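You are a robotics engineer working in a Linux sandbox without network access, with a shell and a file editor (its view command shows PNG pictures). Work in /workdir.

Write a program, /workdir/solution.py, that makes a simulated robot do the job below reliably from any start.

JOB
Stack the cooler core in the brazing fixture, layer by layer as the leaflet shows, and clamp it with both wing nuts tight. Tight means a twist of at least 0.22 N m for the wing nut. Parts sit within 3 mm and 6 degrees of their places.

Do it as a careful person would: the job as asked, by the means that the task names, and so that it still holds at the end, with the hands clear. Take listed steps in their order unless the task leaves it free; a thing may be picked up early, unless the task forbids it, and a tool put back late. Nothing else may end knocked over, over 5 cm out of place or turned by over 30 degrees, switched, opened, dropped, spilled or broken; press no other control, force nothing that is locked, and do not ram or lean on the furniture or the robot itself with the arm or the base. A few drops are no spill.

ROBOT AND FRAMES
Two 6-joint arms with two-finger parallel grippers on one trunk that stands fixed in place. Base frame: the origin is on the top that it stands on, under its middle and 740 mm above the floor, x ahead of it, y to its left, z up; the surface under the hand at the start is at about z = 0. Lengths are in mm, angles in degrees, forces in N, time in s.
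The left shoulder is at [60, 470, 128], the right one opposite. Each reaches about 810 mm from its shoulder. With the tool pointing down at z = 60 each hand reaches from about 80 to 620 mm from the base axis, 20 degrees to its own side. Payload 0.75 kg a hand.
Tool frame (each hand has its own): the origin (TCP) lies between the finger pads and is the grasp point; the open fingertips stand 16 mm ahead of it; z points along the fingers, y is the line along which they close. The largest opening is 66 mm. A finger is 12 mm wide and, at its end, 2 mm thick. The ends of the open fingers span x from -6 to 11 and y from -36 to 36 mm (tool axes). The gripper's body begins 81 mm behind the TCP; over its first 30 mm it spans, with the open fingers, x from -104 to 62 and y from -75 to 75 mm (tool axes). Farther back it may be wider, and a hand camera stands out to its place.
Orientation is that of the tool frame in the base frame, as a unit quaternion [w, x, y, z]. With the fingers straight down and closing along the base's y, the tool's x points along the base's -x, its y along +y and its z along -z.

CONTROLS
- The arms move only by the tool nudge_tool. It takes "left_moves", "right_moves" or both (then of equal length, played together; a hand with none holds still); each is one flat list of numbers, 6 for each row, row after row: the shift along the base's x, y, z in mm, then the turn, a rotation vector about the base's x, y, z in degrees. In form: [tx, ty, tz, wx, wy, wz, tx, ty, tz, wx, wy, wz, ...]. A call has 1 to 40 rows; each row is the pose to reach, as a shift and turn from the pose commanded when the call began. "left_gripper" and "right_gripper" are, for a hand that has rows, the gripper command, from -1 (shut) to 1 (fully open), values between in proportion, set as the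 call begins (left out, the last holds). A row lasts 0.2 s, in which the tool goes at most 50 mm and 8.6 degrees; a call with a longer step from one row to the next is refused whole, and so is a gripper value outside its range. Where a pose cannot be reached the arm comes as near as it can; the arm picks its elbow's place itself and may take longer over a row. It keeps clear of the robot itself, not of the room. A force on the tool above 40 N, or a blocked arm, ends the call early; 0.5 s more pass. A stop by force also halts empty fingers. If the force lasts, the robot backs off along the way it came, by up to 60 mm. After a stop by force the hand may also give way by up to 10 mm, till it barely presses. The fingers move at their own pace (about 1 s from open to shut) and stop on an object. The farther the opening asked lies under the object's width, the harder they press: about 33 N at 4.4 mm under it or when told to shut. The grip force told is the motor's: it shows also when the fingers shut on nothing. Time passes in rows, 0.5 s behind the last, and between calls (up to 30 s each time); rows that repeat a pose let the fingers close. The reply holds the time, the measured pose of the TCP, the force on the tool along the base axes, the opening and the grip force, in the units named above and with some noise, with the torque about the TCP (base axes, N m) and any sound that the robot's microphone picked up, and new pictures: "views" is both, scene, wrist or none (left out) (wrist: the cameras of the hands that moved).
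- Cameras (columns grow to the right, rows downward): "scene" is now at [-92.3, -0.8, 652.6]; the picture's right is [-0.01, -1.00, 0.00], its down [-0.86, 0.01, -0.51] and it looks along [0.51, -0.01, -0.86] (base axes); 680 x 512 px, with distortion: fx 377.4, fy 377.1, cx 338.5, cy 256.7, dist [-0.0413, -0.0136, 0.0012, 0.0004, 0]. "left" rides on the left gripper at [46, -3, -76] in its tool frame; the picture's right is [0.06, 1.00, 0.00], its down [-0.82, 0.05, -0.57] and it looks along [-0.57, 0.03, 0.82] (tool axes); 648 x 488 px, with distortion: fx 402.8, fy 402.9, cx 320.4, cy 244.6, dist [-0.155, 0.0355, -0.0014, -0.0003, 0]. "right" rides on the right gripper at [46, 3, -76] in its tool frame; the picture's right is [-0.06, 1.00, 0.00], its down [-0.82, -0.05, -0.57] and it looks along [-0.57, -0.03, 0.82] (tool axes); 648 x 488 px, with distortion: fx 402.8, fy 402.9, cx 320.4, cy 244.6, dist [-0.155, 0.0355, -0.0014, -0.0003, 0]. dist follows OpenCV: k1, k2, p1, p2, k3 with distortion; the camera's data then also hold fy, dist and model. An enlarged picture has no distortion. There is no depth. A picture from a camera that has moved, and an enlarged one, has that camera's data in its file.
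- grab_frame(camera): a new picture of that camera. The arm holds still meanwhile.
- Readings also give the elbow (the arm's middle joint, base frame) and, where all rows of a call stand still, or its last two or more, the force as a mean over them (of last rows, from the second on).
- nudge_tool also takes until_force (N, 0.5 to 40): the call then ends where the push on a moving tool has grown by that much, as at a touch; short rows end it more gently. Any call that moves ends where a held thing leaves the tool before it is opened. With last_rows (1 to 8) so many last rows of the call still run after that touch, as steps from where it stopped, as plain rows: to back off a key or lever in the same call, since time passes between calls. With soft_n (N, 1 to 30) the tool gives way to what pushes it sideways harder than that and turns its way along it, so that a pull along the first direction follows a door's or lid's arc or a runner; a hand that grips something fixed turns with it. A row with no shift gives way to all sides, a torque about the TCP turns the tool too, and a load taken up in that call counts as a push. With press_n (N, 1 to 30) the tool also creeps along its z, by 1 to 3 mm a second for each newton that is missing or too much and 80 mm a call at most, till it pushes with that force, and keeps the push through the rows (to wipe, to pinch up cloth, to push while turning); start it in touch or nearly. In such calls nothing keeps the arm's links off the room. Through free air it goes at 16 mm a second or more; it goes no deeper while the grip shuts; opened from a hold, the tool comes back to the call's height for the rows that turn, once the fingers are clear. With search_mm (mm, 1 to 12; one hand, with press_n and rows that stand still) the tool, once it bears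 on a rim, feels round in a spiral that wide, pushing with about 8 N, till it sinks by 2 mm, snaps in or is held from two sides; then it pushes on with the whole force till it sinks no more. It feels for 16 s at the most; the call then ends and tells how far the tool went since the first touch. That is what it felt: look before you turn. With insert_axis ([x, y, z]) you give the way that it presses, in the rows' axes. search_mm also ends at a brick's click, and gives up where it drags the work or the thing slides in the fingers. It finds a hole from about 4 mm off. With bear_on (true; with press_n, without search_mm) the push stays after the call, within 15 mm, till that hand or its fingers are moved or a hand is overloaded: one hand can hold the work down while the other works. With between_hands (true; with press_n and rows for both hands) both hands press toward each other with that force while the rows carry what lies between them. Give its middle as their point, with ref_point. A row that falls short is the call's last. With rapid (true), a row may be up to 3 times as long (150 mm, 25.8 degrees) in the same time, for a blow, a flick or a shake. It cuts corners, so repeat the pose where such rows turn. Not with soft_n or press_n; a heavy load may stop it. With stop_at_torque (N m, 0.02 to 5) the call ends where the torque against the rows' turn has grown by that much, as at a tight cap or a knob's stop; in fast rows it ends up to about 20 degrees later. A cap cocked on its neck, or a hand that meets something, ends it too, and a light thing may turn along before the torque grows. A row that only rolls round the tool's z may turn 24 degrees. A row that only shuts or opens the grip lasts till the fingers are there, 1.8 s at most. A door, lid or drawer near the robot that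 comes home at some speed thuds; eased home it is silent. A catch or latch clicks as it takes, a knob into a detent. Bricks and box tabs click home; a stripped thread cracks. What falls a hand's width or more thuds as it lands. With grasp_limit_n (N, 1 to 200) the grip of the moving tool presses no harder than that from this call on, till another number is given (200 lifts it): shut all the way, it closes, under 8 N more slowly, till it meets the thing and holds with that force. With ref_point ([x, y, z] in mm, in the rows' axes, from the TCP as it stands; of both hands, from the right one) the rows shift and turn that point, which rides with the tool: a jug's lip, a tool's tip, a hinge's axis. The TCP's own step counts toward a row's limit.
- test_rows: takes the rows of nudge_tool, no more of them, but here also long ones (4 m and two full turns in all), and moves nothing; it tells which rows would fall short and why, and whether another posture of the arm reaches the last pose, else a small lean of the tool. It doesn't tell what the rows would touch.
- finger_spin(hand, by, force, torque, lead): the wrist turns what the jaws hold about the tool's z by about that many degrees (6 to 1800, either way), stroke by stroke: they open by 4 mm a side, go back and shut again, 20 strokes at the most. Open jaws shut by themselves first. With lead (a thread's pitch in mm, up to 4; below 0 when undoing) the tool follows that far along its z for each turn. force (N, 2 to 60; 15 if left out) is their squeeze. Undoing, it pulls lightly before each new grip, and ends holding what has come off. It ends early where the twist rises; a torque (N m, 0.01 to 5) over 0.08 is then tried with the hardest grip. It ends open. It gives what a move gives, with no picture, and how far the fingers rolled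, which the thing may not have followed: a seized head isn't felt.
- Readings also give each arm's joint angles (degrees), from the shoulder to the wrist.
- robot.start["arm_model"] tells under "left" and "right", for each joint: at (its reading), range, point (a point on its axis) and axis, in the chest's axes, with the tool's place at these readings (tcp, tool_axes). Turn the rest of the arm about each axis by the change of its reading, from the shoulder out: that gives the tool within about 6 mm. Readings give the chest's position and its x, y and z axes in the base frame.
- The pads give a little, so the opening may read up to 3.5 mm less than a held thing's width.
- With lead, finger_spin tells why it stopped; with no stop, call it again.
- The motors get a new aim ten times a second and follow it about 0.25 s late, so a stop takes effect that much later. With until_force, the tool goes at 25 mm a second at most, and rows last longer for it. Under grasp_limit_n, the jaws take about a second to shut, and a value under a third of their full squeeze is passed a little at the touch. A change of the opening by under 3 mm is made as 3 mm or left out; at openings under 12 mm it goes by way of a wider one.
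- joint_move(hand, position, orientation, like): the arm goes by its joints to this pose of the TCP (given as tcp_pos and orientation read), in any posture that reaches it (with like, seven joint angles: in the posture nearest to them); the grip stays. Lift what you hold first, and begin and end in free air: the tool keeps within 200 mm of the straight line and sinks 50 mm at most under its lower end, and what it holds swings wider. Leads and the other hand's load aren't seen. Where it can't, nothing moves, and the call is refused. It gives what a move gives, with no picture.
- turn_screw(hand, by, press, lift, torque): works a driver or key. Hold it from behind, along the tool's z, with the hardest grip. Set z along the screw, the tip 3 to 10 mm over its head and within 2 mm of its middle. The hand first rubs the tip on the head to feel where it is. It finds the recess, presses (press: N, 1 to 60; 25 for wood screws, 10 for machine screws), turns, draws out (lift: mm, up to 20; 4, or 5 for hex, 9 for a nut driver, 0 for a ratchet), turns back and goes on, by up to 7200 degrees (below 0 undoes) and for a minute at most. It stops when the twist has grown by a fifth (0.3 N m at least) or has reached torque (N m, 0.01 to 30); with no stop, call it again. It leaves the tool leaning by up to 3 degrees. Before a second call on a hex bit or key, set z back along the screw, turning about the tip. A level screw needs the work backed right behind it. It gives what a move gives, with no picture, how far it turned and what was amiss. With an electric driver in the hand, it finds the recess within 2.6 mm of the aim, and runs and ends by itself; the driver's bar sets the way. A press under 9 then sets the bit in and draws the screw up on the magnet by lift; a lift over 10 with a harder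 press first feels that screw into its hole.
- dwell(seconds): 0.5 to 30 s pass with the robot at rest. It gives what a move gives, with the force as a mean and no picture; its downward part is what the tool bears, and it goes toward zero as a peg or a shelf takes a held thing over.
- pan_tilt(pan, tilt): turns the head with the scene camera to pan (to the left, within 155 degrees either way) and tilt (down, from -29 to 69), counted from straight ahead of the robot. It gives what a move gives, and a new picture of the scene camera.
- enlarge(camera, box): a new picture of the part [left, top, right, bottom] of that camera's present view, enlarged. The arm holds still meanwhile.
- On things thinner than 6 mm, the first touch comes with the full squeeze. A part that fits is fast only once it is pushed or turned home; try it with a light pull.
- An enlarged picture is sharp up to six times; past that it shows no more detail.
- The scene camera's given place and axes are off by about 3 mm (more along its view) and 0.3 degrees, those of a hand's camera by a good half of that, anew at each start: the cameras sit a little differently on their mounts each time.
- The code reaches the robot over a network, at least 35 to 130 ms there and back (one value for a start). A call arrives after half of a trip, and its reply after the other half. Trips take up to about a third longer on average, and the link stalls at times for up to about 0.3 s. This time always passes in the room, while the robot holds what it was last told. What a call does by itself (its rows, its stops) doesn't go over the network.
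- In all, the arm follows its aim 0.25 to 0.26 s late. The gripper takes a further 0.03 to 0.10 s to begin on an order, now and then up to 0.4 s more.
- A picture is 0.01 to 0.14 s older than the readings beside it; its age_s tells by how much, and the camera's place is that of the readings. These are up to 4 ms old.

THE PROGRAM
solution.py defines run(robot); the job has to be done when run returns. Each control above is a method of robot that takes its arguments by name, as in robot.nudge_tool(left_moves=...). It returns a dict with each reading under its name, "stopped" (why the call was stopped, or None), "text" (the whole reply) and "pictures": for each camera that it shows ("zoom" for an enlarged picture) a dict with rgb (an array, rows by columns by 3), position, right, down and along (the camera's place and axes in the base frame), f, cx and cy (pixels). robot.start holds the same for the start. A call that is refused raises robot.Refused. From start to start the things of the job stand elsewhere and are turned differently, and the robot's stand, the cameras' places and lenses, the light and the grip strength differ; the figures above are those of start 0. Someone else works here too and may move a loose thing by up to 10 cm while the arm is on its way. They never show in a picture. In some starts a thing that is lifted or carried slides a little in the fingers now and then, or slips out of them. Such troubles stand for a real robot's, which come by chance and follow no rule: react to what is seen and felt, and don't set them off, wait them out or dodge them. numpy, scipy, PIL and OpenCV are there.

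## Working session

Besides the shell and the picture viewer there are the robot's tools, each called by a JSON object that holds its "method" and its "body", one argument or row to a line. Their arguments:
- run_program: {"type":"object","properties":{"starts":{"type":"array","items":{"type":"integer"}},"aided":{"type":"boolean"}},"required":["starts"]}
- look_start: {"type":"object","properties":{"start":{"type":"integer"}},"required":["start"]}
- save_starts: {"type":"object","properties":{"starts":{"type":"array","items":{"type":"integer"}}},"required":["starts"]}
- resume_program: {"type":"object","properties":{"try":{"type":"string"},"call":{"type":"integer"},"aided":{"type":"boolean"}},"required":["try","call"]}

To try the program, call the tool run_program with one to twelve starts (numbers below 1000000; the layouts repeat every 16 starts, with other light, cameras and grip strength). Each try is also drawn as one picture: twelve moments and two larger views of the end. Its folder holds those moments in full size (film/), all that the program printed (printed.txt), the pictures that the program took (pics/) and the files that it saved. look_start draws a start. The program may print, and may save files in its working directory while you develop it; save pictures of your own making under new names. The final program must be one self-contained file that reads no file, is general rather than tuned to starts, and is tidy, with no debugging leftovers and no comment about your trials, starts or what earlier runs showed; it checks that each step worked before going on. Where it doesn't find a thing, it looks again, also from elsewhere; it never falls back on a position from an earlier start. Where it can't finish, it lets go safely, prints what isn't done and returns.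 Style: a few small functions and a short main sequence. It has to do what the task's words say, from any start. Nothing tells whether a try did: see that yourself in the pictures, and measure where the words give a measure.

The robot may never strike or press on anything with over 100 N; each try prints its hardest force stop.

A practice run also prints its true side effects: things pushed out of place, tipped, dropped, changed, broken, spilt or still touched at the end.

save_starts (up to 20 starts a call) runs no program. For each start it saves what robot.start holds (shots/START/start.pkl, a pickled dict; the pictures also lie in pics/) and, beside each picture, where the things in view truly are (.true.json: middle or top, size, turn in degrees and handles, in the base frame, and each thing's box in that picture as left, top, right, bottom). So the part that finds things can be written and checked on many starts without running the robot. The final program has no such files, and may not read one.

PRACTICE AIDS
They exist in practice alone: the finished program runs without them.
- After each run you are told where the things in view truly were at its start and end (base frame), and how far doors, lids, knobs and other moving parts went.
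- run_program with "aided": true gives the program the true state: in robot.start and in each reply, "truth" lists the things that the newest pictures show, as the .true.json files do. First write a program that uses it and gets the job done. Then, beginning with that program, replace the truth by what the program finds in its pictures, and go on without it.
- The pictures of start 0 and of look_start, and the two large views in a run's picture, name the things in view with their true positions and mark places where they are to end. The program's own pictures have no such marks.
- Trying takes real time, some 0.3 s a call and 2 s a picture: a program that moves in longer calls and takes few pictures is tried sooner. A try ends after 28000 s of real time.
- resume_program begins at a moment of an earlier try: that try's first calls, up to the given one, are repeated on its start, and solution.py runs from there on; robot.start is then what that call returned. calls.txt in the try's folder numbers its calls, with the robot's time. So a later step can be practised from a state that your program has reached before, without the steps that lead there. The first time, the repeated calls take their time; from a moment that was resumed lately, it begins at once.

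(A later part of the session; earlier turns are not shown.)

```bash
cd /workdir; cat src/60* 
```

```text
# ---------------------------------------------------------------- the bench, and where a hand fits

TRAVEL_HEIGHT, LOOK_HEIGHT = 140, 30
MOST_STRAIN = 11.8  # N m that a shoulder surely lifts
SPARE = np.array([7, 7, 1, 7, 7, 7])  # degrees that a plan leaves to each joint's limit
HALF_TURN = flat(yaw=180)


def both_ways(pose):
    return pose, pose @ HALF_TURN


def lattice(corners, spacing):
    """Points all through a body that is given by its eight corners."""
    points = np.reshape(corners, (2, 2, 2, 3)).astype(float)
    for axis in range(3):
        ends = np.moveaxis(points, axis, 0)
        count = int(np.linalg.norm(ends[1] - ends[0], axis=-1).max() / spacing[axis]) + 2
        points = np.moveaxis(np.linspace(ends[0], ends[1], count), 0, axis)
    return points.reshape(-1, 3)


FINGER_POINTS = np.vstack([lattice(FINGER, (6, 6, 3)), lattice(KNUCKLE, (7, 7, 30))])
BODY_POINTS = np.vstack([lattice(HAND_CAMERA, (7, 7, 30)), lattice(HAND_BODY, (8, 8, 90))])


class Hold:
    """A way to grip a thing: the tool's pose in its frame, the width between the jaws, and what it costs."""

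    def __init__(self, kind, offset, lean, roll=0, crosswise=False, leeway=12):
        self.width = SIZES[kind][not crosswise]
        self.opening = min(self.width + (8 if kind == 'narrow fin' else 14), FULL_GAP)
        roll *= np.degrees(np.arcsin(7.5 / self.opening))
        height = (4.3 if roll else GRIPS[kind][0]) + 5.15 * abs(np.sin(np.radians(lean)))
        self.pose = (flat(yaw=90 * crosswise) @ frame((offset, 0, height), (roll, 0, 0))
                     @ pointing_down(0, 0, 0, 0, lean) @ frame(-TIP))
        self.cost = (lean / 10) ** 2 + (offset / leeway) ** 2 + 6 * bool(roll) + crosswise


def holds(thing, rough, sliding):
    """The holds that suit the fixture, or also rougher ones that only serve to bring a thing nearer; cheapest first."""
    kind, farthest = thing.kind, 70 if sliding else 60 if rough and (thing.astray or thing.weight < 0.5) else 20
    leeway = 40 if sliding else 7 if kind == 'pressure bar' else 12 if farthest == 20 else 20
    offsets = {'wing nut': [-TIP[0]], 'short bar': [0]}.get(kind, np.linspace(-farthest, farthest, 7 if farthest == 60 else 5))
    leans = range(-40, 41, 5) if rough else [0] if kind == 'wing nut' else range(-25, 26, 5)
    rolls = (0, -1, 1) if rough and kind not in ON_RACK else [0]
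    found = [Hold(kind, *choice, leeway=leeway) for choice in product(offsets, leans, rolls)]
    if rough and kind == 'short bar':
        found += [Hold(kind, offset, lean, crosswise=True) for offset, lean in product((0, -18, 18), leans)]
    return sorted(found, key=lambda hold: hold.cost)


Plan = namedtuple('Plan', 'cost thing arm hold start end sliding', defaults=[None] * 6)


class Bench:
    """The robot, the things of the job, and a map of how high everything stands."""

    def __init__(self, robot):
        self.robot, self.arms = robot, [Arm(robot, hand) for hand in ('left', 'right')]
        self.head, self.things, self.fixture, self.frame, self.before = None, [], None, None, None
        self.unknown, self.room = np.zeros(MAP_SIZE), np.full(MAP_SIZE, np.inf)

    def set_up(self):
        """Maps the table and ties both arms to that map."""
        for arm in self.arms:
            arm.park()
            if not any(arm.find_mount(picture) for picture in arm.first_pictures()):
                raise Trouble(f'the {arm.hand} camera does not show its fingers')
        self.head, self.things, self.fixture = Head(self.robot), [], None
        views = self.head.tiles()
        self.head.level(views, take_stock(TopView(views), []))
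        self.survey(views)
        if 'fixture' in missing(self.things):
            raise Trouble('the fixture is not to be seen')
        self.fixture = next(thing for thing in self.things if thing.kind == 'fixture')
        if self.fixture.pose[0, 1] < 0:
            self.fixture.pose = self.fixture.pose @ HALF_TURN
        self.frame = apply(self.fixture.pose, self.fixture.shape.points)
        locate(self.close_up(), self.fixture, spread(1, 1, 0.3, 0.05, 0.05, 0.5))
        for arm in self.arms:
            self.calibrate(arm)

    def survey(self, views=None):
        """Maps the table anew with both arms out of the way."""
        for arm in self.arms:
            arm.park()
        top = TopView(views or self.head.tiles())
        self.things = take_stock(top, [thing for thing in self.things if thing.stacked or thing.astray
                                       or thing is self.fixture or top.likeness(thing.kind, thing.pose) > 0.6])
        self.unknown = np.minimum(grown(top.tallest_unknown(), 2), np.maximum(self.unknown, 25 if self.fixture else 200))
        self.room = cv2.distanceTransform((np.maximum(self.unknown, self.heights()) < 100).astype(np.uint8),
                                          cv2.DIST_L2, 5)

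    def look_around(self):
        """Looks from above, with the hands' cameras, for the things that the head does not show."""
        for arm in self.arms:
            for x, y, yaw in ((200, 330, 0), (420, 400, 0), (480, 150, 0), (250, 30, 0), (330, 300, -180)):
                pose = pointing_down(x, y * arm.side, 220, yaw * arm.side, 15)
                if missing(self.things) and arm.joints_for(pose, spare=SPARE) is not None:
                    arm.travel(pose)
                    take_stock(TopView([arm.picture()]), self.things)
            arm.park()

    def close_up(self):
        return self.head.close_up(apply(self.fixture.pose, self.fixture.shape.points))

    def overview(self):
        """The table and the fixture, in the same two pictures each time. Notes where the fixture has got to."""
        for arm in self.arms:
            arm.park()
        views, seen = [self.head.picture(), self.head.close_up(self.frame)], copy(self.fixture)
        if locate(views[1], seen, spread(8, 8, 0.05, 0.02, 0.02, 4), self.stack()) is None:
            raise Trouble('the fixture is not where it was')
        shift = seen.pose @ inverse(self.fixture.pose)
        if np.linalg.norm(step_between(self.fixture.pose, seen.pose) * (1, 1, 0, 0, 0, 1.5)) > 1.2:
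            for thing in (self.fixture, *self.stack()):
                thing.pose = shift @ thing.pose
        return views

    def calibrate(self, arm):
        """Lets an arm take its bearings from several sides."""
        (x, y), side = self.fixture.pose[:2, 3], arm.side
        matched = 0
        for place in [(x, y + 130 * side, 230, -90 * side, 0), (x + 140, 200 * side, 200, 0, 0),
                      (x + 30, 330 * side, 180, -90 * side, -15), (x, y + 50 * side, 150, -90 * side, 10),
                      (x + 120, 170 * side, 160, -150 * side, 0), (x + 170, 280 * side, 160, -40 * side, 15)]:
            if arm.joints_for(pointing_down(*place), spare=SPARE) is not None:
                arm.travel(pointing_down(*place))
                matched += arm.take_bearings(self.landmarks())
        arm.park()
        if matched < 3:
            raise Trouble(f'the {arm.hand} arm did not find its bearings')

    def landmarks(self):
        return [thing for thing in self.things if thing.sure and not thing.astray]

    def stack(self):
        return [thing for thing in self.things if thing.stacked]

    def loose(self, kind):
        """The things of a kind that are yet to be stacked; only those that got away, if there are any."""
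        things = [thing for thing in self.things if thing.kind == kind and not thing.stacked]
        return [thing for thing in things if thing.astray] or things

    def heights(self, without=None, sunk=8):
        """The map of the robot and the known things. The base and the stack are sunk, as the fingers touch their tops."""
        bodies, base = [post(x, y, ring) for x, y, rings in ROBOT for ring in rings], SHAPES['fixture'].bodies[0]
        for thing in self.things:
            if thing is not without:
                bodies += [apply(raised(thing.pose, -sunk * (thing.stacked or body is base)), body)
                           for body in thing.shape.bodies]
        heights = np.zeros(MAP_SIZE, np.float32)
        for body in sorted(bodies, key=lambda body: body[:, 2].max()):
            paint(heights, body, body[:, 2].max())
        return grown(heights, 2 if sunk else 0)

    def hover(self, arm, pose):
        """The nearest pose at travelling height, within reach, where the hand has room to turn."""
        shifts = np.array([(x, y, TRAVEL_HEIGHT - pose[2, 3]) for x, y in product(range(-200, 201, 10), repeat=2)])
        poses = np.repeat(pose[None], len(shifts), 0)
        poses[:, :3, 3] += shifts
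        fine = (arm.stretch(poses) < 590) & (self.room[cells(poses[:, :3, 3] - 90 * pose[:3, 2])] > 135)
        return poses[np.argmin(np.linalg.norm(shifts, axis=1) + 1e3 * ~fine)]

    def effort(self, arm, hold, place, rise, heights, weight):
        """What it costs an arm to come down on a place with a weight, the last part straight; inf if it can't."""
        pose = place @ hold.pose
        high = raised(pose, rise)
        if max(arm.stretch(pose), arm.stretch(high)) > 603:
            return np.inf
        hover = self.hover(arm, high)
        postures = [arm.joints_for(p, spare=SPARE) for p in (pose, high, hover)]
        if (any(joints is None or arm.strain(joints, weight) > MOST_STRAIN for joints in postures)
                or np.ptp(postures, axis=0).max() > 100):
            return np.inf
        hand = np.vstack([BODY_POINTS, *on_jaws(FINGER_POINTS, hold.opening)])
        way = [apply(high, hand) + share * (hover - high)[:3, 3] for share in np.linspace(0, 1, 6)]
        points = np.array([apply(pose, hand), *way])
        known, unknown = (ground[cells(points)] > np.maximum(points[..., 2] - 3, 0)
                          for ground in (heights, self.unknown))
        if known[:, :len(BODY_POINTS)].any():
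            return np.inf
        for x, y, rings in ROBOT:
            inward = np.r_[(x, y) - apply(pose, (0, 0, -75))[:2], 0]
            distance = np.linalg.norm(inward)
            if distance < rings[0][1] + 100 and arm.meets_body([hover, *frame(inward * 6 / distance) @ [high, pose]]):
                return np.inf
        straight = max(0, 45 - min(joints[ELBOW] for joints in postures[:2])) / 15
        return straight ** 2 + 30 * known.any() + known.sum() + 4 * unknown.any() + unknown.sum() / 50

    def plan(self, thing, start, goal, rise=LOOK_HEIGHT, rough=False, sliding=False):
        """The cheapest way to carry or slide a thing between two poses."""
        best, heights, weight = Plan(np.inf), self.heights(without=thing), 0 if sliding else thing.weight
        for hold, arm in product(holds(thing, rough, sliding), self.arms):
            if hold.cost >= best.cost:
                break
            starts = [(self.effort(arm, hold, pose, LOOK_HEIGHT, heights, weight), pose) for pose in both_ways(start)]
            if hold.cost + min(map(first, starts)) < best.cost:
                ends = [(self.effort(arm, hold, pose, rise, heights, weight), pose) for pose in both_ways(goal)]
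                for (taking, taken), (leaving, left) in (zip if sliding else product)(starts, ends):
                    best = min(best, Plan(hold.cost + taking + leaving, thing, arm, hold, taken, left, sliding), key=first)
        return best

    def bare(self, thing, margin):
        """A test of whether a thing would have bare table round it at a pose."""
        taken = grown(np.uint8(np.maximum(self.unknown, self.heights(without=thing)) > 0), margin)
        outline = lattice(block(*thing.size), (10, 10, 99))
        return lambda pose: not taken[cells(apply(pose, outline))].any()

    def free_spots(self, thing):
        """Bare places on the table for a thing, those that both arms reach best coming first."""
        spots = [flat(x, y, 0, yaw) for x, y, yaw in product(range(160, 480, 20), range(-300, 301, 20), (0, 45, 90, 135))]
        return sorted(filter(self.bare(thing, 16), spots), key=lambda spot: max(arm.stretch(spot @ DOWN) for arm in self.arms))

    def slides(self, thing):
        """Places to which a thing can be slid over bare table, as near to each arm as may be."""
        bare, spots = self.bare(thing, 6), []
        for step in circle(0, 0, 0, 10):
            spots += takewhile(bare, (frame(step * count) @ thing.pose for count in range(1, 21)))
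        return [spot for arm in self.arms
                for spot in sorted(spots, key=lambda spot: max(arm.stretch(spot @ DOWN), 440))[:9:4]]

    def relays(self, thing):
        """Plans that only bring a thing to a handier place."""
        if thing.weight > 2:
            yield from (self.plan(thing, thing.pose, spot, rough=True, sliding=True) for spot in self.slides(thing))
        if thing.astray:
            yield self.plan(thing, thing.pose, thing.home, rough=True)
        if thing.kind != 'thin sheet':
            yield from (self.plan(thing, thing.pose, spot, rough=True) for spot in self.free_spots(thing)[:40:5])
```

```bash
cd /workdir; cat src/70* src/80* src/90*
```

```text
# ---------------------------------------------------------------- taking, carrying and leaving things

def approach(bench, arm, pose):
    """Brings a hand to travelling height near a pose, with the other arm out of the way."""
    for other in bench.arms:
        if other is not arm:
            other.park()
    arm.travel(bench.hover(arm, pose))


def lower(arm, goal, pace=8, within=2, slack=3.5, push=0, **options):
    """Goes down to a pose, bearing down harder while that brings it nearer; it may end up to slack mm above it.

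    Gives the push that it took to get there.
    """
    short = np.inf
    for _ in range(4):
        arm.glide(goal, pace, push=push, **options)
        before, short = short, arm.pose[2, 3] - goal[2, 3]
        if short < within:
            return push
        blocked = push > 2 and before - short < 0.7
        push += short / -(arm.chain.motion(arm.joints)[1][2] @ arm.sag(arm.joints))
        if blocked or push > 8:
            break
    if short > max(within + 1.5, slack):
        raise Trouble(f'the {arm.hand} hand met something {short:.0f} mm too early')
    return 0


def rise(bench, arm, height):
    """Goes straight up as far as the arm reaches, to that height at most, and then to travelling height."""
    for lift in np.arange(height - arm.pose[2, 3], 3, -5):
        if arm.joints_for(raised(arm.pose, lift), arm.joints) is not None:
            arm.glide(raised(arm.pose, lift), 15)
            break
    hover = bench.hover(arm, arm.pose)
    if arm.joints_for(hover, arm.joints) is None:
        hover = pointing_down(*hover[:3, 3], yaw_of(hover @ DOWN))
    arm.glide(hover)
    if arm.halted:
        arm.jump(arm.aim)


def look_at(bench, arm, thing, hold):
    """Brings the open hand close over a thing, and gives the thing as the hand's camera sees it."""
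    approach(bench, arm, raised(thing.pose @ hold.pose, LOOK_HEIGHT))
    arm.take_bearings(bench.landmarks())
    seen, others = copy(thing), [other for other in bench.things if other is not thing]
    doubt = spread(4, 4, 1 if thing.sure else 3, 0.3, 0.3, 3) if lies_flat(thing.pose) else ASTRAY
    for _ in range(3):
        aimed = seen.pose
        lower(arm, raised(aimed @ hold.pose, LOOK_HEIGHT), 25, 6, **arm.jaws(FULL_GAP))
        if locate(arm.picture(), seen, doubt, others) is None:
            raise Trouble(f'the {thing.kind} is not where it was')
        if np.abs(step_between(aimed, seen.pose)[[0, 1, 5]]).max() < 4:
            break
    return seen


def sort_plates(bench):
    """Tells the thick plates from the thin sheets by how high their tops lie on the rack."""
    if set(ON_RACK) & set(missing(bench.things)):
        raise Trouble('one of the plates is not to be seen')
    plates, tops = [thing for thing in bench.things if thing.kind in ON_RACK], []
    for plate in plates:
        plan = bench.plan(plate, plate.pose, plate.pose)
        if plan.arm is None:
            raise Trouble('no arm reaches one of the plates')
        plate.pose = plan.start
        seen = look_at(bench, plan.arm, plate, plan.hold)
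        tops.append(seen.pose[2, 3] + seen.size[2])
        plate.pose = flat(*seen.pose[:2, 3], RACK_TOP, yaw_of(seen.pose))
        rise(bench, plan.arm, 0)
    for kind, k in zip(sorted(plate.kind for plate in plates), np.argsort(tops)[::-1]):
        plates[k].kind, plates[k].sure = kind, True
    bench.before = bench.overview()


def take(bench, plan):
    """Grips a thing; the jaws centre and square it."""
    thing, arm, hold = plan.thing, plan.arm, plan.hold
    thing.pose = plan.start
    goal = look_at(bench, arm, thing, hold).pose @ hold.pose
    arm.glide(raised(goal, 18), **arm.jaws(hold.opening))
    lower(arm, goal, slack=7 if thing.kind in ON_RACK else 4)
    arm.trim(raised(goal, max(arm.pose[2, 3] - goal[2, 3], 0)), 1, 3, push=0)
    arm.set_gap(0, grasp_limit_n=GRIPS[thing.kind][1])
    if not -6 < arm.gap - hold.width < 2:
        raise Trouble(f'the jaws closed to {arm.gap:.0f} mm on the {thing.kind}')
    arm.hold, arm.grip = hold, moved(np.eye(4), step_between(arm.pose, goal) * (1, 0, 1, 0, 1, 0)) @ inverse(hold.pose)
    if plan.sliding:
        arm.glide(raised(plan.end @ inverse(arm.grip), 1), 10, push=0)
    for view in bench.before if not thing.astray else ():
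        view.cover(apply(inverse(view.pose) @ thing.pose, thing.shape.points), 3)
    arm.held, thing.astray = thing, False


def check_grip(arm):
    """Measures by the hand's camera how the held thing sits in the fingers. Gives the view and the doubt left."""
    thing, view = arm.held, arm.picture()
    thing.pose = arm.pose @ arm.grip
    closer = copy(view)
    closer.open = view.open | (thing.kind == 'short bar')  # its ends, at the fingers, tell how far off it is
    doubt = locate(closer, thing, spread(3, 1, 2, 0.7, 3, 0.7), must_tell=[int(thing.size[0] > 100)])
    if doubt is None:
        raise Trouble(f'the {thing.kind} does not show between the fingers')
    arm.grip = inverse(arm.pose) @ thing.pose
    return view, doubt


def check_aim(bench, arm):
    """Measures the held thing against the fixture: a long one from the head, a short one from the hand."""
    thing, error = arm.held, spread([0.8] * 3, [0.15] * 3)
    if thing.kind in CRESTS:
        seen = Thing(thing.kind, arm.pose @ arm.grip)
        locate(arm.hide_in(bench.close_up()), seen, spread(3, 1.5, 1, 1, 1, 1.5))
        arm.grip = arm.grip @ flat(x=step_between(arm.pose @ arm.grip, seen.pose)[0])
        return
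    view, doubt = check_grip(arm)
    if thing.size[0] > 100:
        locate(arm.hide_in(bench.close_up()), thing, doubt + error)
    else:
        seen = Thing('fixture', bench.fixture.pose)
        locate(view, seen, error, [thing, *bench.stack()])
        thing.pose = bench.fixture.pose @ inverse(seen.pose) @ thing.pose
    arm.grip = inverse(arm.pose) @ thing.pose


def let_go(bench, arm, height):
    """Stops pushing, opens the fingers a little and draws the hand away upward."""
    arm.follow([arm.joints], push=arm.held.weight / 2)
    thing, arm.held = arm.held, None
    thing.pose = arm.pose @ arm.grip
    arm.set_gap(arm.gap + 11)
    rise(bench, arm, height)


def set_down(bench, arm, spot, sliding=False):
    """Leaves the held thing on the table or the rack."""
    thing, goal = arm.held, spot @ inverse(arm.grip)
    if not sliding:
        approach(bench, arm, raised(goal, LOOK_HEIGHT))
        lower(arm, raised(goal, LOOK_HEIGHT), 25, 6)
        lower(arm, goal, slack=20)
    let_go(bench, arm, goal[2, 3] + LOOK_HEIGHT)
    thing.pose = thing.home = flat(*thing.pose[:2, 3], spot[2, 3], yaw_of(thing.pose))


def put_back(bench, arm):
    """Leaves the held thing where it came from, or else on a free spot."""
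    thing, heights = arm.held, bench.heights(without=arm.held)
    spots = [pose for spot in (thing.home, *bench.free_spots(thing)[:100:5]) for pose in both_ways(spot)]
    set_down(bench, arm, min(spots, key=lambda spot: max(bench.effort(arm, arm.hold, spot, LOOK_HEIGHT, heights, 0), 8)))


def track_down(bench, thing):
    """Finds a thing that got away: roughly by what has changed in the head's pictures, then from a hand as well."""
    evidence, ground = [changes(*pair) for pair in zip(bench.overview(), bench.before)], bench.heights(thing, 0)
    middle = hunt(thing, evidence, ground, thing.pose[:3, 3], 100)[:3, 3]
    views = [bench.head.close_up(middle + block(1, 1, 0) * (max(thing.size) + 40))]
    arm = min(bench.arms, key=lambda arm: arm.stretch(frame(middle) @ DOWN))
    for yaw in (-50, -140):
        approach(bench, arm, flat(*middle, yaw * arm.side) @ pointing_down(-60, 0, 0))
        views.append(arm.picture())
    pose = hunt(thing, evidence + [features(view, thing) for view in views], ground, middle, 40)
    others = [(other.shape, other.pose, 0) for other in bench.things if other is not thing]

    def scene(view):
        return lambda x: [(shape, inverse(view.pose) @ place, weight)
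                          for shape, place, weight in [(thing.shape, moved(pose, x), 1), *others]]
    fit = Fit([(view, scene(view)) for view in views], spread(1, 1, 0.5, 0.1, 0.1, 1) if lies_flat(pose) else ASTRAY / 4)
    if fit.quality() < 0.45:
        raise Trouble(f'the {thing.kind} is not to be found')
    thing.pose = pose if thing.kind in CRESTS else moved(pose, fit.x)


def fetch(bench, kind, goal, clearance):
    """Takes the handiest thing of a kind in a grip that suits the goal, by way of another spot if need be.

    Gives the arm, and the goal turned the way round that suits it.
    """
    if not bench.loose(kind):
        raise Trouble(f'no {kind} is to be seen')
    direct = plan = min((bench.plan(thing, thing.pose, goal, clearance) for thing in bench.loose(kind)), key=first)
    for relay in (relay for thing in bench.loose(kind) if direct.cost > 5 for relay in bench.relays(thing)):
        if relay.cost + 4 < plan.cost:
            cost = relay.cost + 4 + bench.plan(relay.thing, relay.end, goal, clearance).cost
            plan = min(plan, relay._replace(cost=cost), key=first)
    if plan.arm is None:
        raise Trouble(f'no arm can bring the {kind} to its place')
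    take(bench, plan)
    if not plan.sliding:
        rise(bench, plan.arm, plan.arm.pose[2, 3] + LOOK_HEIGHT)
    if plan is direct:
        return plan.arm, plan.end
    set_down(bench, plan.arm, plan.end, plan.sliding)
    return fetch(bench, kind, goal, clearance)


# ---------------------------------------------------------------- the stack

Part = namedtuple('Part', 'kind place way', defaults=[(0, 0), [(0, 0, 0)]])  # in the fixture's frame, on its layer

# First a bar, then the fin, which is brought up to it, then the other bar into the room that is left.
WIDE = [Part('short bar', (75, 0), [(74.5, 0, 1)]),
        Part('wide fin', (1, 0), [(-5.6, 0, 2), (3.5, 0, 1)]),
        Part('short bar', (-75, 0), [(-74.2, 0, 14), (-77.5, 0, 12), (-77, 0, 3), (-75.5, 0, 1)])]
NARROW = [Part('long bar', (0, 22), [(0, 21.5, 1)]),
          Part('narrow fin', (0, -7.5), [(0, -7.5, 0.5)]),
          Part('long bar', (0, -22), [(0, -21.2, 15), (0, -22.8, 12), (0, -22.5, 1)])]
PLATE, SHEET = [Part('thick plate')], [Part('thin sheet')]
LAYERS = [PLATE, WIDE, SHEET, NARROW, SHEET, WIDE, PLATE, [Part('graphite block')], [Part('pressure bar')]]


def line_up(bench, arm, pose):
    """Brings the held thing to a pose just over the studs, and makes sure by the cameras that it is there."""
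    approach(bench, arm, pose @ inverse(arm.grip))
    if arm.held.kind not in CRESTS:
        check_grip(arm)
    arm.reach(pose @ inverse(arm.grip))
    for _ in range(4):
        check_aim(bench, arm)
        error = step_between(pose, arm.pose @ arm.grip)
        arm.trim(pose @ inverse(arm.grip))
        if np.abs(error[[0, 1, 5]] * (1, 1, 1.5)).max() < 1.2:
            return
    raise Trouble(f'the {arm.held.kind} does not come to rest over its place')


def lies_at(thing, place):
    """Whether a thing's pose, either way round, is as near to its place as the cameras can tell."""
    limits = [4.5 if length <= 10 else 2.8 for length in thing.size[:2]] + [2.5, 6, 3, 4]
    if thing.kind in CRESTS:
        limits[1] = 8
    return any((np.abs(step_between(place, pose)) < limits).all() for pose in both_ways(thing.pose))


def push_fin_home(bench, level):
    """Pushes the narrow fin up to the first long bar with the shut fingers."""
    fin = next(thing for thing in bench.stack() if thing.kind == 'narrow fin')
    middle = bench.fixture.pose @ flat(0, 0, level + 1)
    plan, push = bench.plan(fin, middle, middle), 0
    poses = [frame(middle[:3, :3] @ (0, y, z)) @ plan.start @ plan.hold.pose
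             for y, z in ((-34, 20), (-34, 0), (-25, 0), (-16.5, 0), (-22, 2))]
    approach(bench, plan.arm, poses[0])
    lower(plan.arm, poses[0], 25, 6, **plan.arm.jaws(0))
    for pose in poses[1:]:
        push = lower(plan.arm, pose, 4, slack=5, push=push)
    rise(bench, plan.arm, STUD_TOP + 25)
    fin.pose = middle @ flat(0, 1, -1)


def lay_in(bench, part, level):
    """Brings a part and lowers it, along the points of its way, onto the layer whose top is at that level."""
    crowded = part is NARROW[-1]  # the fin leaves no room for a finger, so the bar drops the last bit
    if crowded:
        push_fin_home(bench, level)
    planned = bench.fixture.pose @ flat(*part.way[0][:2], level + 4 - min(GRIPS[part.kind][0], 0))
    arm, entry = fetch(bench, part.kind, planned, STUD_TOP + 1 - level)
    thing, turn, push = arm.held, inverse(planned) @ entry, 0
    line_up(bench, arm, raised(entry, STUD_TOP + 1 - level))
    lowest = max(0, (9.7 if crowded else 0.7) - apply(inverse(arm.grip), FINGER[[0, 4]])[:, 2].min())
    for count, (x, y, z) in enumerate(part.way):
        pose = bench.fixture.pose @ flat(x, y, level + max(z, lowest)) @ turn @ inverse(arm.grip)
        push = lower(arm, pose, 3 if count else 8, slack=3.5 if crowded else 5.5, push=push)
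        if part.kind in ('short bar', 'long bar') and count in (0, len(part.way) - 1):
            arm.trim(pose, 0.8, 3, push=push)
    let_go(bench, arm, STUD_TOP + 25)
    return thing


def stack_part(bench, part, level):
    """Lays a part in its place and checks by the head camera that it lies there, unless it has dropped right into it."""
    spot = flat(*part.place, level)
    dropped_in = next((thing for thing in bench.loose(part.kind) if lies_at(thing, bench.fixture.pose @ spot)), None)
    thing = dropped_in or lay_in(bench, part, level)
    views = bench.overview()
    thing.pose = place = bench.fixture.pose @ spot
    if not dropped_in:
        shows = locate(views[1], thing, spread(2, 2, 1, 1, 1, 1.5), [*bench.stack(), bench.fixture]) is not None
        if not (shows and lies_at(thing, place)):
            thing.astray = True
            raise Trouble(f'the {part.kind} does not lie in its place')
    bench.before, thing.pose, thing.stacked, thing.astray = views, place, True, False


# ---------------------------------------------------------------- the wing nuts

THREAD_TOP, TIGHT = 81.0, 0.33  # mm, N m
STROKE_END, STROKE, WING_LEAD = 150, 215, 45  # a finger's edge meets a wing this far past the middle between the two
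CLEAR_GAP, DRIVING_GAP = 54, 19.5


def start_nut(bench, x):
    """Lets a wing nut down over a stud's plain tip and turns it into the thread."""
    arm, entry = fetch(bench, 'wing nut', bench.fixture.pose @ flat(x, 0, THREAD_TOP, 90), 20)
    if arm.need(entry @ inverse(arm.grip))[SPIN] * arm.chain.sense > 12:
        entry = entry @ HALF_TURN
    line_up(bench, arm, raised(entry, STUD_TOP + 5 - THREAD_TOP))
    lower(arm, raised(entry, -2) @ inverse(arm.grip), 3, 4)
    arm.spin_to(min(arm.spin + 180, 165), 15)
    arm.held.stacked = True
    let_go(bench, arm, STUD_TOP + 40)


def locate_nut(view, nut, screens=(), least=0.45):
    """Corrects the height and the turn of a wing nut that should sit on a stud. Tells whether it does."""
    seen, guesses = copy(nut), [nut.pose @ flat(yaw=yaw) for yaw in range(0, 180, 30)]
    if locate(view, seen, spread(1, 1, 3, 0.3, 0.3, 10), screens, guesses=guesses, least=least) is None:
        return False
    nut.pose = flat(*nut.pose[:2, 3], seen.pose[2, 3], yaw_of(seen.pose))
    return True


def put_nut_on(bench, x):
    """Gives the wing nut that the head camera shows on a stud, after putting one there if need be."""
    while True:
        views = bench.overview()
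        seen = Thing('wing nut', bench.fixture.pose @ flat(x, 0, THREAD_TOP - 3))
        distance, nut = min(((np.linalg.norm(row_between(thing.pose, seen.pose)[:2]), thing) for thing in bench.things
                             if thing.kind == seen.kind), key=first, default=(np.inf, None))
        if nut and locate_nut(bench.head.close_up(apply(seen.pose, block(60, 60, 20))), seen, [bench.fixture], 0.65):
            bench.before, nut.pose, nut.stacked, nut.astray = views, seen.pose, True, False
            return nut
        if distance < STUD_X and nut.stacked:
            nut.stacked, nut.astray = False, True
            raise Trouble('the wing nut does not sit on its stud')
        start_nut(bench, x)


def between_wings(arm, nut, level):
    """The pose, and the wrist's angle, with the fingers midway between a nut's wings and a stroke ahead of them."""
    pose = pointing_down(*nut.pose[:2, 3], level + 5 + TIP[2], yaw_of(nut.pose) + 90)
    first, spin = STROKE_END - STROKE - 20, (arm.chain.solve(pose) - arm.errors[:6])[SPIN] * arm.chain.sense
    start = first + (spin - first) % 180
    return pose @ flat(yaw=start - spin), start


def is_down(arm, nut, level):
    """Looks how a nut's wings stand, and tells whether it is down on the pressure bar."""
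    if not locate_nut(arm.picture(), nut):
        raise Trouble('a wing nut does not show between the fingers')
    return nut.pose[2, 3] < level + 4.5


def drive_wings(arm, nut, level, snug):
    """Pushes the wings round with the fingers' edges, in small steps once the nut is snug. Tells if it got tight."""
    tight, twists = False, [0]
    for _ in range(18):
        pose, start = between_wings(arm, nut, level)
        arm.spin_to(start, 22, **arm.jaws(CLEAR_GAP))
        arm.trim(pose, 1.6, push=0)
        snug = snug or arm.spin_to(STROKE_END, 14, stop_at_torque=0.12, **arm.jaws(DRIVING_GAP))
        while snug and not tight and arm.spin < STROKE_END + 10:
            stopped = arm.spin_to(arm.spin + 8, 2, stop_at_torque=0.25, **arm.jaws(DRIVING_GAP))
            twists.append(arm.reply[f'{arm.hand}_torque'][2])
            tight = 'torque' in (stopped or '') or np.mean(twists[-2:]) > TIGHT
        nut.pose = flat(*nut.pose[:3, 3], yaw_of(arm.pose) + 90 + WING_LEAD)
        snug = snug and twists[-1] > 0.13
        if tight:
            break
    arm.spin_to(arm.spin - WING_LEAD, 10, **arm.jaws(CLEAR_GAP))
    return tight


def tighten_nut(bench, x, level):
    """Screws a stud's nut down till it is tight, and sees that it then sits on the pressure bar."""
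    nut = put_nut_on(bench, x)
    arm = min(bench.arms, key=lambda arm: arm.stretch(nut.pose @ DOWN))
    pose, _ = between_wings(arm, nut, level)
    approach(bench, arm, raised(pose, LOOK_HEIGHT))
    lower(arm, raised(pose, LOOK_HEIGHT), 25, 6, **arm.jaws(CLEAR_GAP))
    lower(arm, pose)
    if not drive_wings(arm, nut, level, snug=is_down(arm, nut, level)):
        raise Trouble('a wing nut does not get tight')
    if not is_down(arm, nut, level):
        raise Trouble('a wing nut is stuck above the pressure bar')
    rise(bench, arm, STUD_TOP + 40)


# ---------------------------------------------------------------- the job

TRIES = 6


def withdraw(bench):
    """Draws both hands back and lays down what one still holds."""
    for arm in bench.arms:
        if arm.held is None and 3 < arm.gap < FULL_GAP - 4:
            arm.set_gap(arm.gap + 11)
        if arm.pose[2, 3] < TRAVEL_HEIGHT - 10 or arm.halted:
            rise(bench, arm, STUD_TOP + 25)
        if arm.held:
            put_back(bench, arm)
    for arm in bench.arms:
        arm.park()


def recover(bench):
    """Clears the hands and finds out anew where everything lies."""
    withdraw(bench)
    for thing in bench.things:
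        if thing.astray:
            track_down(bench, thing)
    if bench.fixture:
        bench.overview()
        bench.survey()
        bench.look_around()


def persist(bench, step, *details):
    """Tries a step again and again, with a new look at the table after each failure. Tells whether it worked."""
    for attempt in range(TRIES):
        try:
            if attempt:
                recover(bench)
            step(bench, *details)
            return True
        except (Trouble, bench.robot.Refused) as trouble:
            print(f'Trouble: {trouble}.')
    return False


def job():
    """The steps in their order, each with its name."""
    yield 'find the things', Bench.set_up
    yield 'sort the plates', sort_plates
    level = BASE_TOP
    for number, layer in enumerate(LAYERS, 1):
        for part in layer:
            yield f'lay a {part.kind} in layer {number}', stack_part, part, level
        level += SIZES[part.kind][2]
    yield 'put the right wing nut on', put_nut_on, STUD_X
    yield 'put the left wing nut on', put_nut_on, -STUD_X
    yield 'tighten the right wing nut', tighten_nut, STUD_X, level
    yield 'tighten the left wing nut', tighten_nut, -STUD_X, level
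    yield 'check the right wing nut again', tighten_nut, STUD_X, level


def run(robot):
    bench, steps = Bench(robot), list(job())
    while steps and persist(bench, *steps[0][1:]):
        steps.pop(0)
    persist(bench, withdraw)
    if steps:
        print(f'Giving up. Not done: {"; ".join(step[0] for step in steps)}.')
    else:
        print('The core is stacked and both wing nuts are tight.')
```

```bash
cd /workdir; cat dev/dbg.py; echo ------; cat dev/drops.py; echo -----; cat dev/x0.py dev/x9.py dev/xt.py; echo ----; cat dev/r.py; echo ----; cat dev/tr.sh; echo; cat dev/m.py; cat dev/e11.py; ls runs | tail -30
```

```text
import pickle as _pk, time as _tm, traceback as _tb, sys as _sys
np.set_printoptions(precision=1,suppress=True,linewidth=200)
_Q=[0]; _LOG=[]; _N=[0]; _B=[None]; _OUT=[]
def _p(*a):
    _OUT.append(' '.join(map(str,a)))
    with open('trace.txt','a') as f: f.write(_OUT[-1]+'\n')
def _strip(r):
    r=dict(r)
    if 'pictures' in r: r['pictures']={c:{k:(cv2.imencode('.jpg',v,[1,97,cv2.IMWRITE_JPEG_SAMPLING_FACTOR,cv2.IMWRITE_JPEG_SAMPLING_FACTOR_444])[1] if k=='rgb' else v) for k,v in p.items()} for c,p in r['pictures'].items()}
    return r
class _Rec:
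    def __init__(s,robot): s.r=robot; s.start=robot.start; s.Refused=robot.Refused; _LOG.append(('start',{},_strip(robot.start),{}))
    def __getattr__(s,n):
        def f(**k):
            try: r=getattr(s.r,n)(**k)
            except s.Refused as e: _LOG.append((n,k,{'refused':str(e)},{})); _p('REFUSED',n,e); raise
            _LOG.append((n,k,_strip(r),{}))
            extra=[l for l in r.get('text','').split('\n') if l and 'joints allow' not in l and not l.startswith(('stops so far','time','left_','right_','chest','head pan','pictures','Pictures')) and n not in('enlarge','grab_frame','pan_tilt','test_rows')]
            if r.get('stopped') or extra: _p('  @%d'%(len(_LOG)-1),n,'stopped:',r.get('stopped'),'|'.join(extra)[:300])
            return r
        return f
def _draw(view,scene,x,spacing=6):
    im=view.image.copy(); im=np.clip(255*(im/255)**.7,0,255); im[view.open==0]*=(1,.8,.8); im=im.astype(np.uint8)
    p,n,_,o=expected_edges(view,scene,x,spacing)
    if len(p):
        e,c=view.nearest_edges(p,n,2)
        for u,ee,cc in zip(p,e,c): cv2.circle(im,tuple(np.round(u*16).astype(int)),11,(0,255,0) if abs(ee)<1.2 and cc>.4 else (255,0,0),-1,cv2.LINE_AA,4)
    return im
_fit0=Fit.__init__
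def _fit(self,shots,prior,*a,**k):
    _fit0(self,shots,prior,*a,**k)
    f=_sys._getframe(1); who=f.f_code.co_name
    if who=='<listcomp>': f=f.f_back; who=f.f_code.co_name
    if who=='fitted' and a and a[0] is None and self.quality()<=_Q[0]+.02: return
    _Q[0]=self.quality()
    if who=='fitted' and f.f_back.f_back.f_code.co_name=='overview' and self.quality()>.6: return
    if who in('sharpen','level') or (who=='fitted' and f.f_back.f_locals.get('guesses') and self.quality()<.6): return
    if who=='fitted': f=f.f_back; who=f.f_back.f_code.co_name+('/head' if shots[0][0].size[0]>660 else '/hand')+' '+f.f_locals['thing'].kind
    _N[0]+=1
    _p('  fit %d @%d %s q %.2f/%d s %.2f x'%(_N[0],len(_LOG)-1,who,self.quality(),len(self.owner),self.support([0,1])),self.x)
    cv2.imwrite('fit%03d.jpg'%_N[0],np.hstack([cv2.resize(_draw(v,s,self.x),(648,488)) for v,s in shots])[:,:,::-1],[1,85])
Fit.__init__=_fit
def _traced(owner,name,before=None,after=None):
    fn=globals()[name] if owner is None else getattr(owner,name)
    def g(*a,**k):
        if before: before(*a,**k)
        r=fn(*a,**k)
        if after: after(r,*a,**k)
        return r
    if owner is None: globals()[name]=g
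    else: setattr(owner,name,g)
def _at(): return '@%d t%.0f'%(len(_LOG)-1,[l[2]['time'] for l in _LOG if 'time' in l[2]][-1])
def _pack(v): return dict(v.__dict__,image=cv2.imencode('.png',np.clip(v.image+.5,0,255).astype(np.uint8))[1])
def _unpack(d):
    v=View.__new__(View); v.__dict__.update(d); v.image=cv2.imdecode(d['image'],1).astype(np.float32); return v
def _save(b,tag):
    D=dict(things=[dict(t.__dict__) for t in b.things],arms=[{k:(b.things.index(v) if k=='held' and v is not None else v.__dict__ if k=='hold' and v is not None else v) for k,v in a.__dict__.items() if k not in('robot','chain','reply')} for a in b.arms],
      rest={k:v for k,v in b.__dict__.items() if k not in('things','arms','head','fixture','unknown','room','robot','before')},before=[_pack(v) for v in getattr(b,'before',None) or []],unknown=b.unknown.astype(np.uint8),room=np.minimum(b.room,255).astype(np.uint8),corr=b.head.correction,whole={k:v for k,v in b.head.whole.__dict__.items() if k not in('image','open')},start=_LOG[0][2])
    import zlib; open('state_%s_%d.z'%(tag,len(_LOG)-1),'wb').write(zlib.compress(_pk.dumps(D),1))
def _restore(robot,D):
    from types import SimpleNamespace as NS
    b=Bench.__new__(Bench); b.__dict__.update(D['rest']); b.robot=robot; b.things=[]
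    for d in D['things']: t=Thing(d['kind'],d['pose']); t.__dict__.update(d); b.things.append(t)
    b.fixture=[t for t in b.things if t.kind=='fixture'][0]; b.unknown=D['unknown'].astype(np.float32); b.room=D['room'].astype(np.float32); b.arms=[]; b.before=[_unpack(d) for d in D['before']]
    for d in D['arms']:
        a=Arm.__new__(Arm); a.__dict__.update(d); a.robot=robot; a.chain=Chain(D['start']['arm_model'][a.hand],D['start']['chest position']); a.held=None if a.held is None else b.things[a.held]; a.hold=a.hold and NS(**a.hold); b.arms.append(a)
    b.head=Head.__new__(Head); b.head.robot=robot; b.head.correction=D['corr']; b.head.whole=View.__new__(View); b.head.whole.__dict__.update(D['whole']); _B[0]=b
    return b
def _tip(arm,goal): return row_between(goal@frame(TIP),arm.pose@frame(TIP))
_traced(Bench,'survey',lambda b,*a:_B.__setitem__(0,b),lambda r,b,*a:_p('survey',_at(),'missing',missing(b.things)))
_traced(None,'stack_part',lambda b,p,*a,**k:(_p('==',p.kind,_at()),_save(b,p.kind.replace(' ',''))))
_traced(None,'take',lambda b,p:_p(' take',p.arm.hand,p.thing.kind,p.start[:3,3],'yaw %.0f hold'%yaw_of(p.start),(p.hold.pose@frame(TIP))[:3,3],'lean %.0f'%np.degrees(np.arccos(-p.hold.pose[2,2])),'cost %.1f'%p.cost,'SLIDE'*bool(p.sliding),'to',p.end[:3,3],_at()),lambda r,b,p:_p(' took gap',p.arm.gap,'force',p.arm.reply[p.arm.hand+'_grasp_force'],_at()))
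def _ypr(P): return Rotation.from_matrix(P[:3,:3]).as_euler('ZYX',degrees=True)
_traced(None,'hunt',None,lambda r,t,*a:_p('  hunt',t.kind,apply(r,(0,0,t.size[2]/2)),'ypr',_ypr(r),_at()))
_traced(None,'track_down',lambda b,t:_save(b,'hunt'),lambda r,b,t:_p('  tracked',t.kind,apply(t.pose,(0,0,t.size[2]/2)),'ypr',_ypr(t.pose),_at()))
_lf=locate_fin
def locate_fin(view,fin,doubt):
    was=fin.pose; r=_lf(view,fin,doubt); _N[0]+=1
    _p('  fin %d @%d %s/%s %s %s'%(_N[0],len(_LOG)-1,_sys._getframe(2).f_code.co_name,'head' if view.size[0]>660 else 'hand',fin.kind,r),step_between(was,fin.pose))
    cv2.imwrite('fit%03d.jpg'%_N[0],cv2.resize(_draw(view,lambda x:[(fin.shape,inverse(view.pose)@fin.pose,1)],np.zeros(1)),(648,488))[:,:,::-1],[1,85])
    return r
_traced(None,'look_at',None,lambda r,b,arm,t,h:_p('  top %.1f'%(r.pose[2,3]+r.size[2])))
_traced(None,'lower',None,lambda r,arm,goal,*a,**k:_p('  lower z%.0f'%(goal@frame(TIP))[2,3],_tip(arm,goal),'@%d'%(len(_LOG)-1)))
_traced(Arm,'trim',None,lambda r,arm,goal,*a,**k:_p('  trim z%.0f'%(goal@frame(TIP))[2,3],_tip(arm,goal),'@%d'%(len(_LOG)-1)))
_print=print
def print(*a): _print(*a); _p('TROUBLE' if str(a[0]).startswith('Trouble') else 'SAID',_at(),*a)
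_traced(None,'recover',lambda b:_save(b,'trouble'))
_traced(None,'start_nut',lambda b,*a,**k:(_p('== nut',_at()),_save(b,'nut')))
_traced(None,'tighten_nut',lambda b,*a,**k:(_p('== tighten',_at()),_save(b,'tighten')))
_traced(None,'locate_nut',None,lambda r,v,nut,*a:_p('  nut',r,'z %.1f'%nut.pose[2,3]))
_traced(Bench,'overview',lambda b:_Q.append(b.fixture.pose),lambda r,b:_Q[-1] is b.fixture.pose or _p('  FIXTURE MOVED',step_between(_Q[-1],b.fixture.pose)))
def _st(r,arm,spin,pace,**k):
    if pace<20: _p('  spin %.0f/%.0f Tz %.2f gap %.1f'%(arm.spin,spin,arm.reply[arm.hand+'_torque'][2],arm.gap),arm.pose[:3,3],'@%d'%(len(_LOG)-1))
_traced(Arm,'spin_to',None,_st)
def _wrap(fn):
    def run(robot):
        t=_tm.time()
        try: fn(_Rec(robot))
        except Exception: _p(_tb.format_exc()); _print(_tb.format_exc()[-600:])
        finally:
            _pk.dump(_LOG,open('log.pkl','wb')); _print('calls',len(_LOG),'real %.0f s'%(_tm.time()-t))
            if _B[0] is not None: _save(_B[0],'end')
    return run
def _load(f):
    import zlib,glob
    return _pk.loads(zlib.decompress(open(glob.glob('/workdir/runs/'+f)[0],'rb').read()))
------
import random as _rd
_DROP=dict(armed=False,at=0,done=set(),p=1.0,step=None,kinds=None)
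def _now(): return [l[2]['time'] for l in _LOG if 'time' in l[2]][-1]
def _arm_drop(r,b,p):
    if p.sliding or _DROP['step'] in _DROP['done'] or (_DROP['kinds'] and p.thing.kind not in _DROP['kinds']): return
    _DROP['done'].add(_DROP['step'])
    if _rd.random()<_DROP['p']: _DROP.update(armed=True,at=_now()+_rd.uniform(1,_DROP.get('span',20)))
_traced(None,'take',None,_arm_drop)
_traced(None,'persist',lambda *a:_DROP.update(step=object(),armed=False))
_send0=Arm.send
def _send(arm,aims,**o):
    if _DROP['armed'] and arm.held and len(aims)>2 and _now()+.2*len(aims)>_DROP['at']:
        k=max(int((_DROP['at']-_now())/.2),0); _DROP['armed']=False
        if k>1: _send0(arm,aims[:k],**o)
        t=arm.held; _p('INJECT drop',t.kind,(arm.pose@arm.grip)[:3,3],_at()); arm.held=None
        _send0(arm,aims[k:k+4],**arm.jaws(arm.gap+9)); t.astray=True; t.pose=arm.pose@arm.grip
        raise Trouble('the %s was dropped for practice'%t.kind)
    return _send0(arm,aims,**o)
Arm.send=_send
def _truth(b,t):
    for l in _LOG[::-1]:
        if l[0]=='grab_frame' and l[1]['camera']=='scene' and 'truth' in l[2]:
            for u in l[2]['truth']:
                if u['name'].split()[0]==t.kind.split()[0] and np.linalg.norm(np.array(u['centre'][:2])-t.pose[:2,3])<200: _p('  truth',u['centre'],'yaw',u['yaw'],'tilt',u['tilt'],u['foot_top_z'])
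            return
_td=track_down
def track_down(b,t):
    try: _td(b,t)
    finally: _truth(b,t)
-----
run=_wrap(run)
TRIES=4
run=_wrap(run)
def _exp(robot):
    seen=set()
    for cam in ('scene','left','right'):
        r=robot.grab_frame(camera=cam)
        for u in r['truth']:
            k=(u['name'],tuple(u['centre']))
            if k not in seen and (u['centre'][2]>38 or 'fixture' in u['name']) and abs(u['centre'][1])<200: seen.add(k); _print(u['name'],u['centre'],u['yaw'],u['tilt'],u['foot_top_z'])
    r=robot.enlarge(camera='scene',box=[200,230,400,380])
run=_wrap(_exp)
----
"""r.py RUN CALL NSTEPS [extras]: builds solution.py to go on from a saved state"""
import sys,os
run,call,n=sys.argv[1:4]
open('xr.py','w').write('''
def _exp(robot):
    bench=_restore(robot,_load('%s/state_*_%s.z'))
    for a in bench.arms: a.read(robot.start)
    k=2+len(bench.stack())
    for step in list(job())[k:k+%s]:
        if not persist(bench,*step[1:]): _p('GAVE UP'); break
    persist(bench,withdraw)
run=_wrap(_exp)
'''%(run,call,n))
os.system('python3 build.py dbg %s xr'%' '.join(sys.argv[4:]))
----
#!/bin/bash
# tr.sh RUN FROM TO : trace lines between two calls
awk -v a=$2 -v b=$3 '{ if (match($0,/@[0-9]+/)) c=substr($0,RSTART+1,RLENGTH-1)+0; if (c>=a && c<=b) print }' /workdir/runs/$1/trace.txt | sed 's/  */ /g' | cut -c1-${4:-130}

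import sys,glob
from u import *
d=sorted(glob.glob('/workdir/runs/%s*'%sys.argv[1]))[0]
ims=[]
for a in sys.argv[2:]:
    if a[0]=='p':
        f=glob.glob(d+'/pics/%03d_*.png'%int(a[1:]))[0]; im=cv2.imread(f); ims.append(cv2.resize(np.clip(255*(im/255)**.7,0,255).astype(np.uint8),(648,488)))
    else: ims.append(cv2.imread(d+'/fit%03d.jpg'%int(a)))
mont(ims,min(len(ims),2 if len(ims)<5 else 3),rgb=False,scale=1 if len(ims)<5 else .75)
from d import *
L=load(sys.argv[1]); a,b=int(sys.argv[2]),int(sys.argv[3])
for i in range(a,min(b+1,len(L))):
    n,k,r,_=L[i]
    for h in('left','right'):
        if h+'_moves' in k:
            R=np.array(k[h+'_moves']).reshape(-1,6)
            print(i,h[0],len(R),'last',R[-1],'| pos',r[h+'_tcp_pos'],'F',r[h+'_wrist_force'],'T',r[h+'_torque'],'gap',r[h+'_finger_gap'],r[h+'_grasp_force'],r['stopped'] or '')
    if n!='nudge_tool': print(i,n,k if n!='joint_move' else '')
029_start100
029_start101
029_start102
029_start103
030_start48
030_start53
031_start53
032_start66
032_start67
032_start69
032_start70
032_start74
032_start76
032_start78
032_start79
033_start69
034_start70
035_start208
035_start209
035_start210
035_start211
035_start212
035_start213
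035_start214
035_start215
035_start216
035_start217
035_start218
035_start219
036_start219
```

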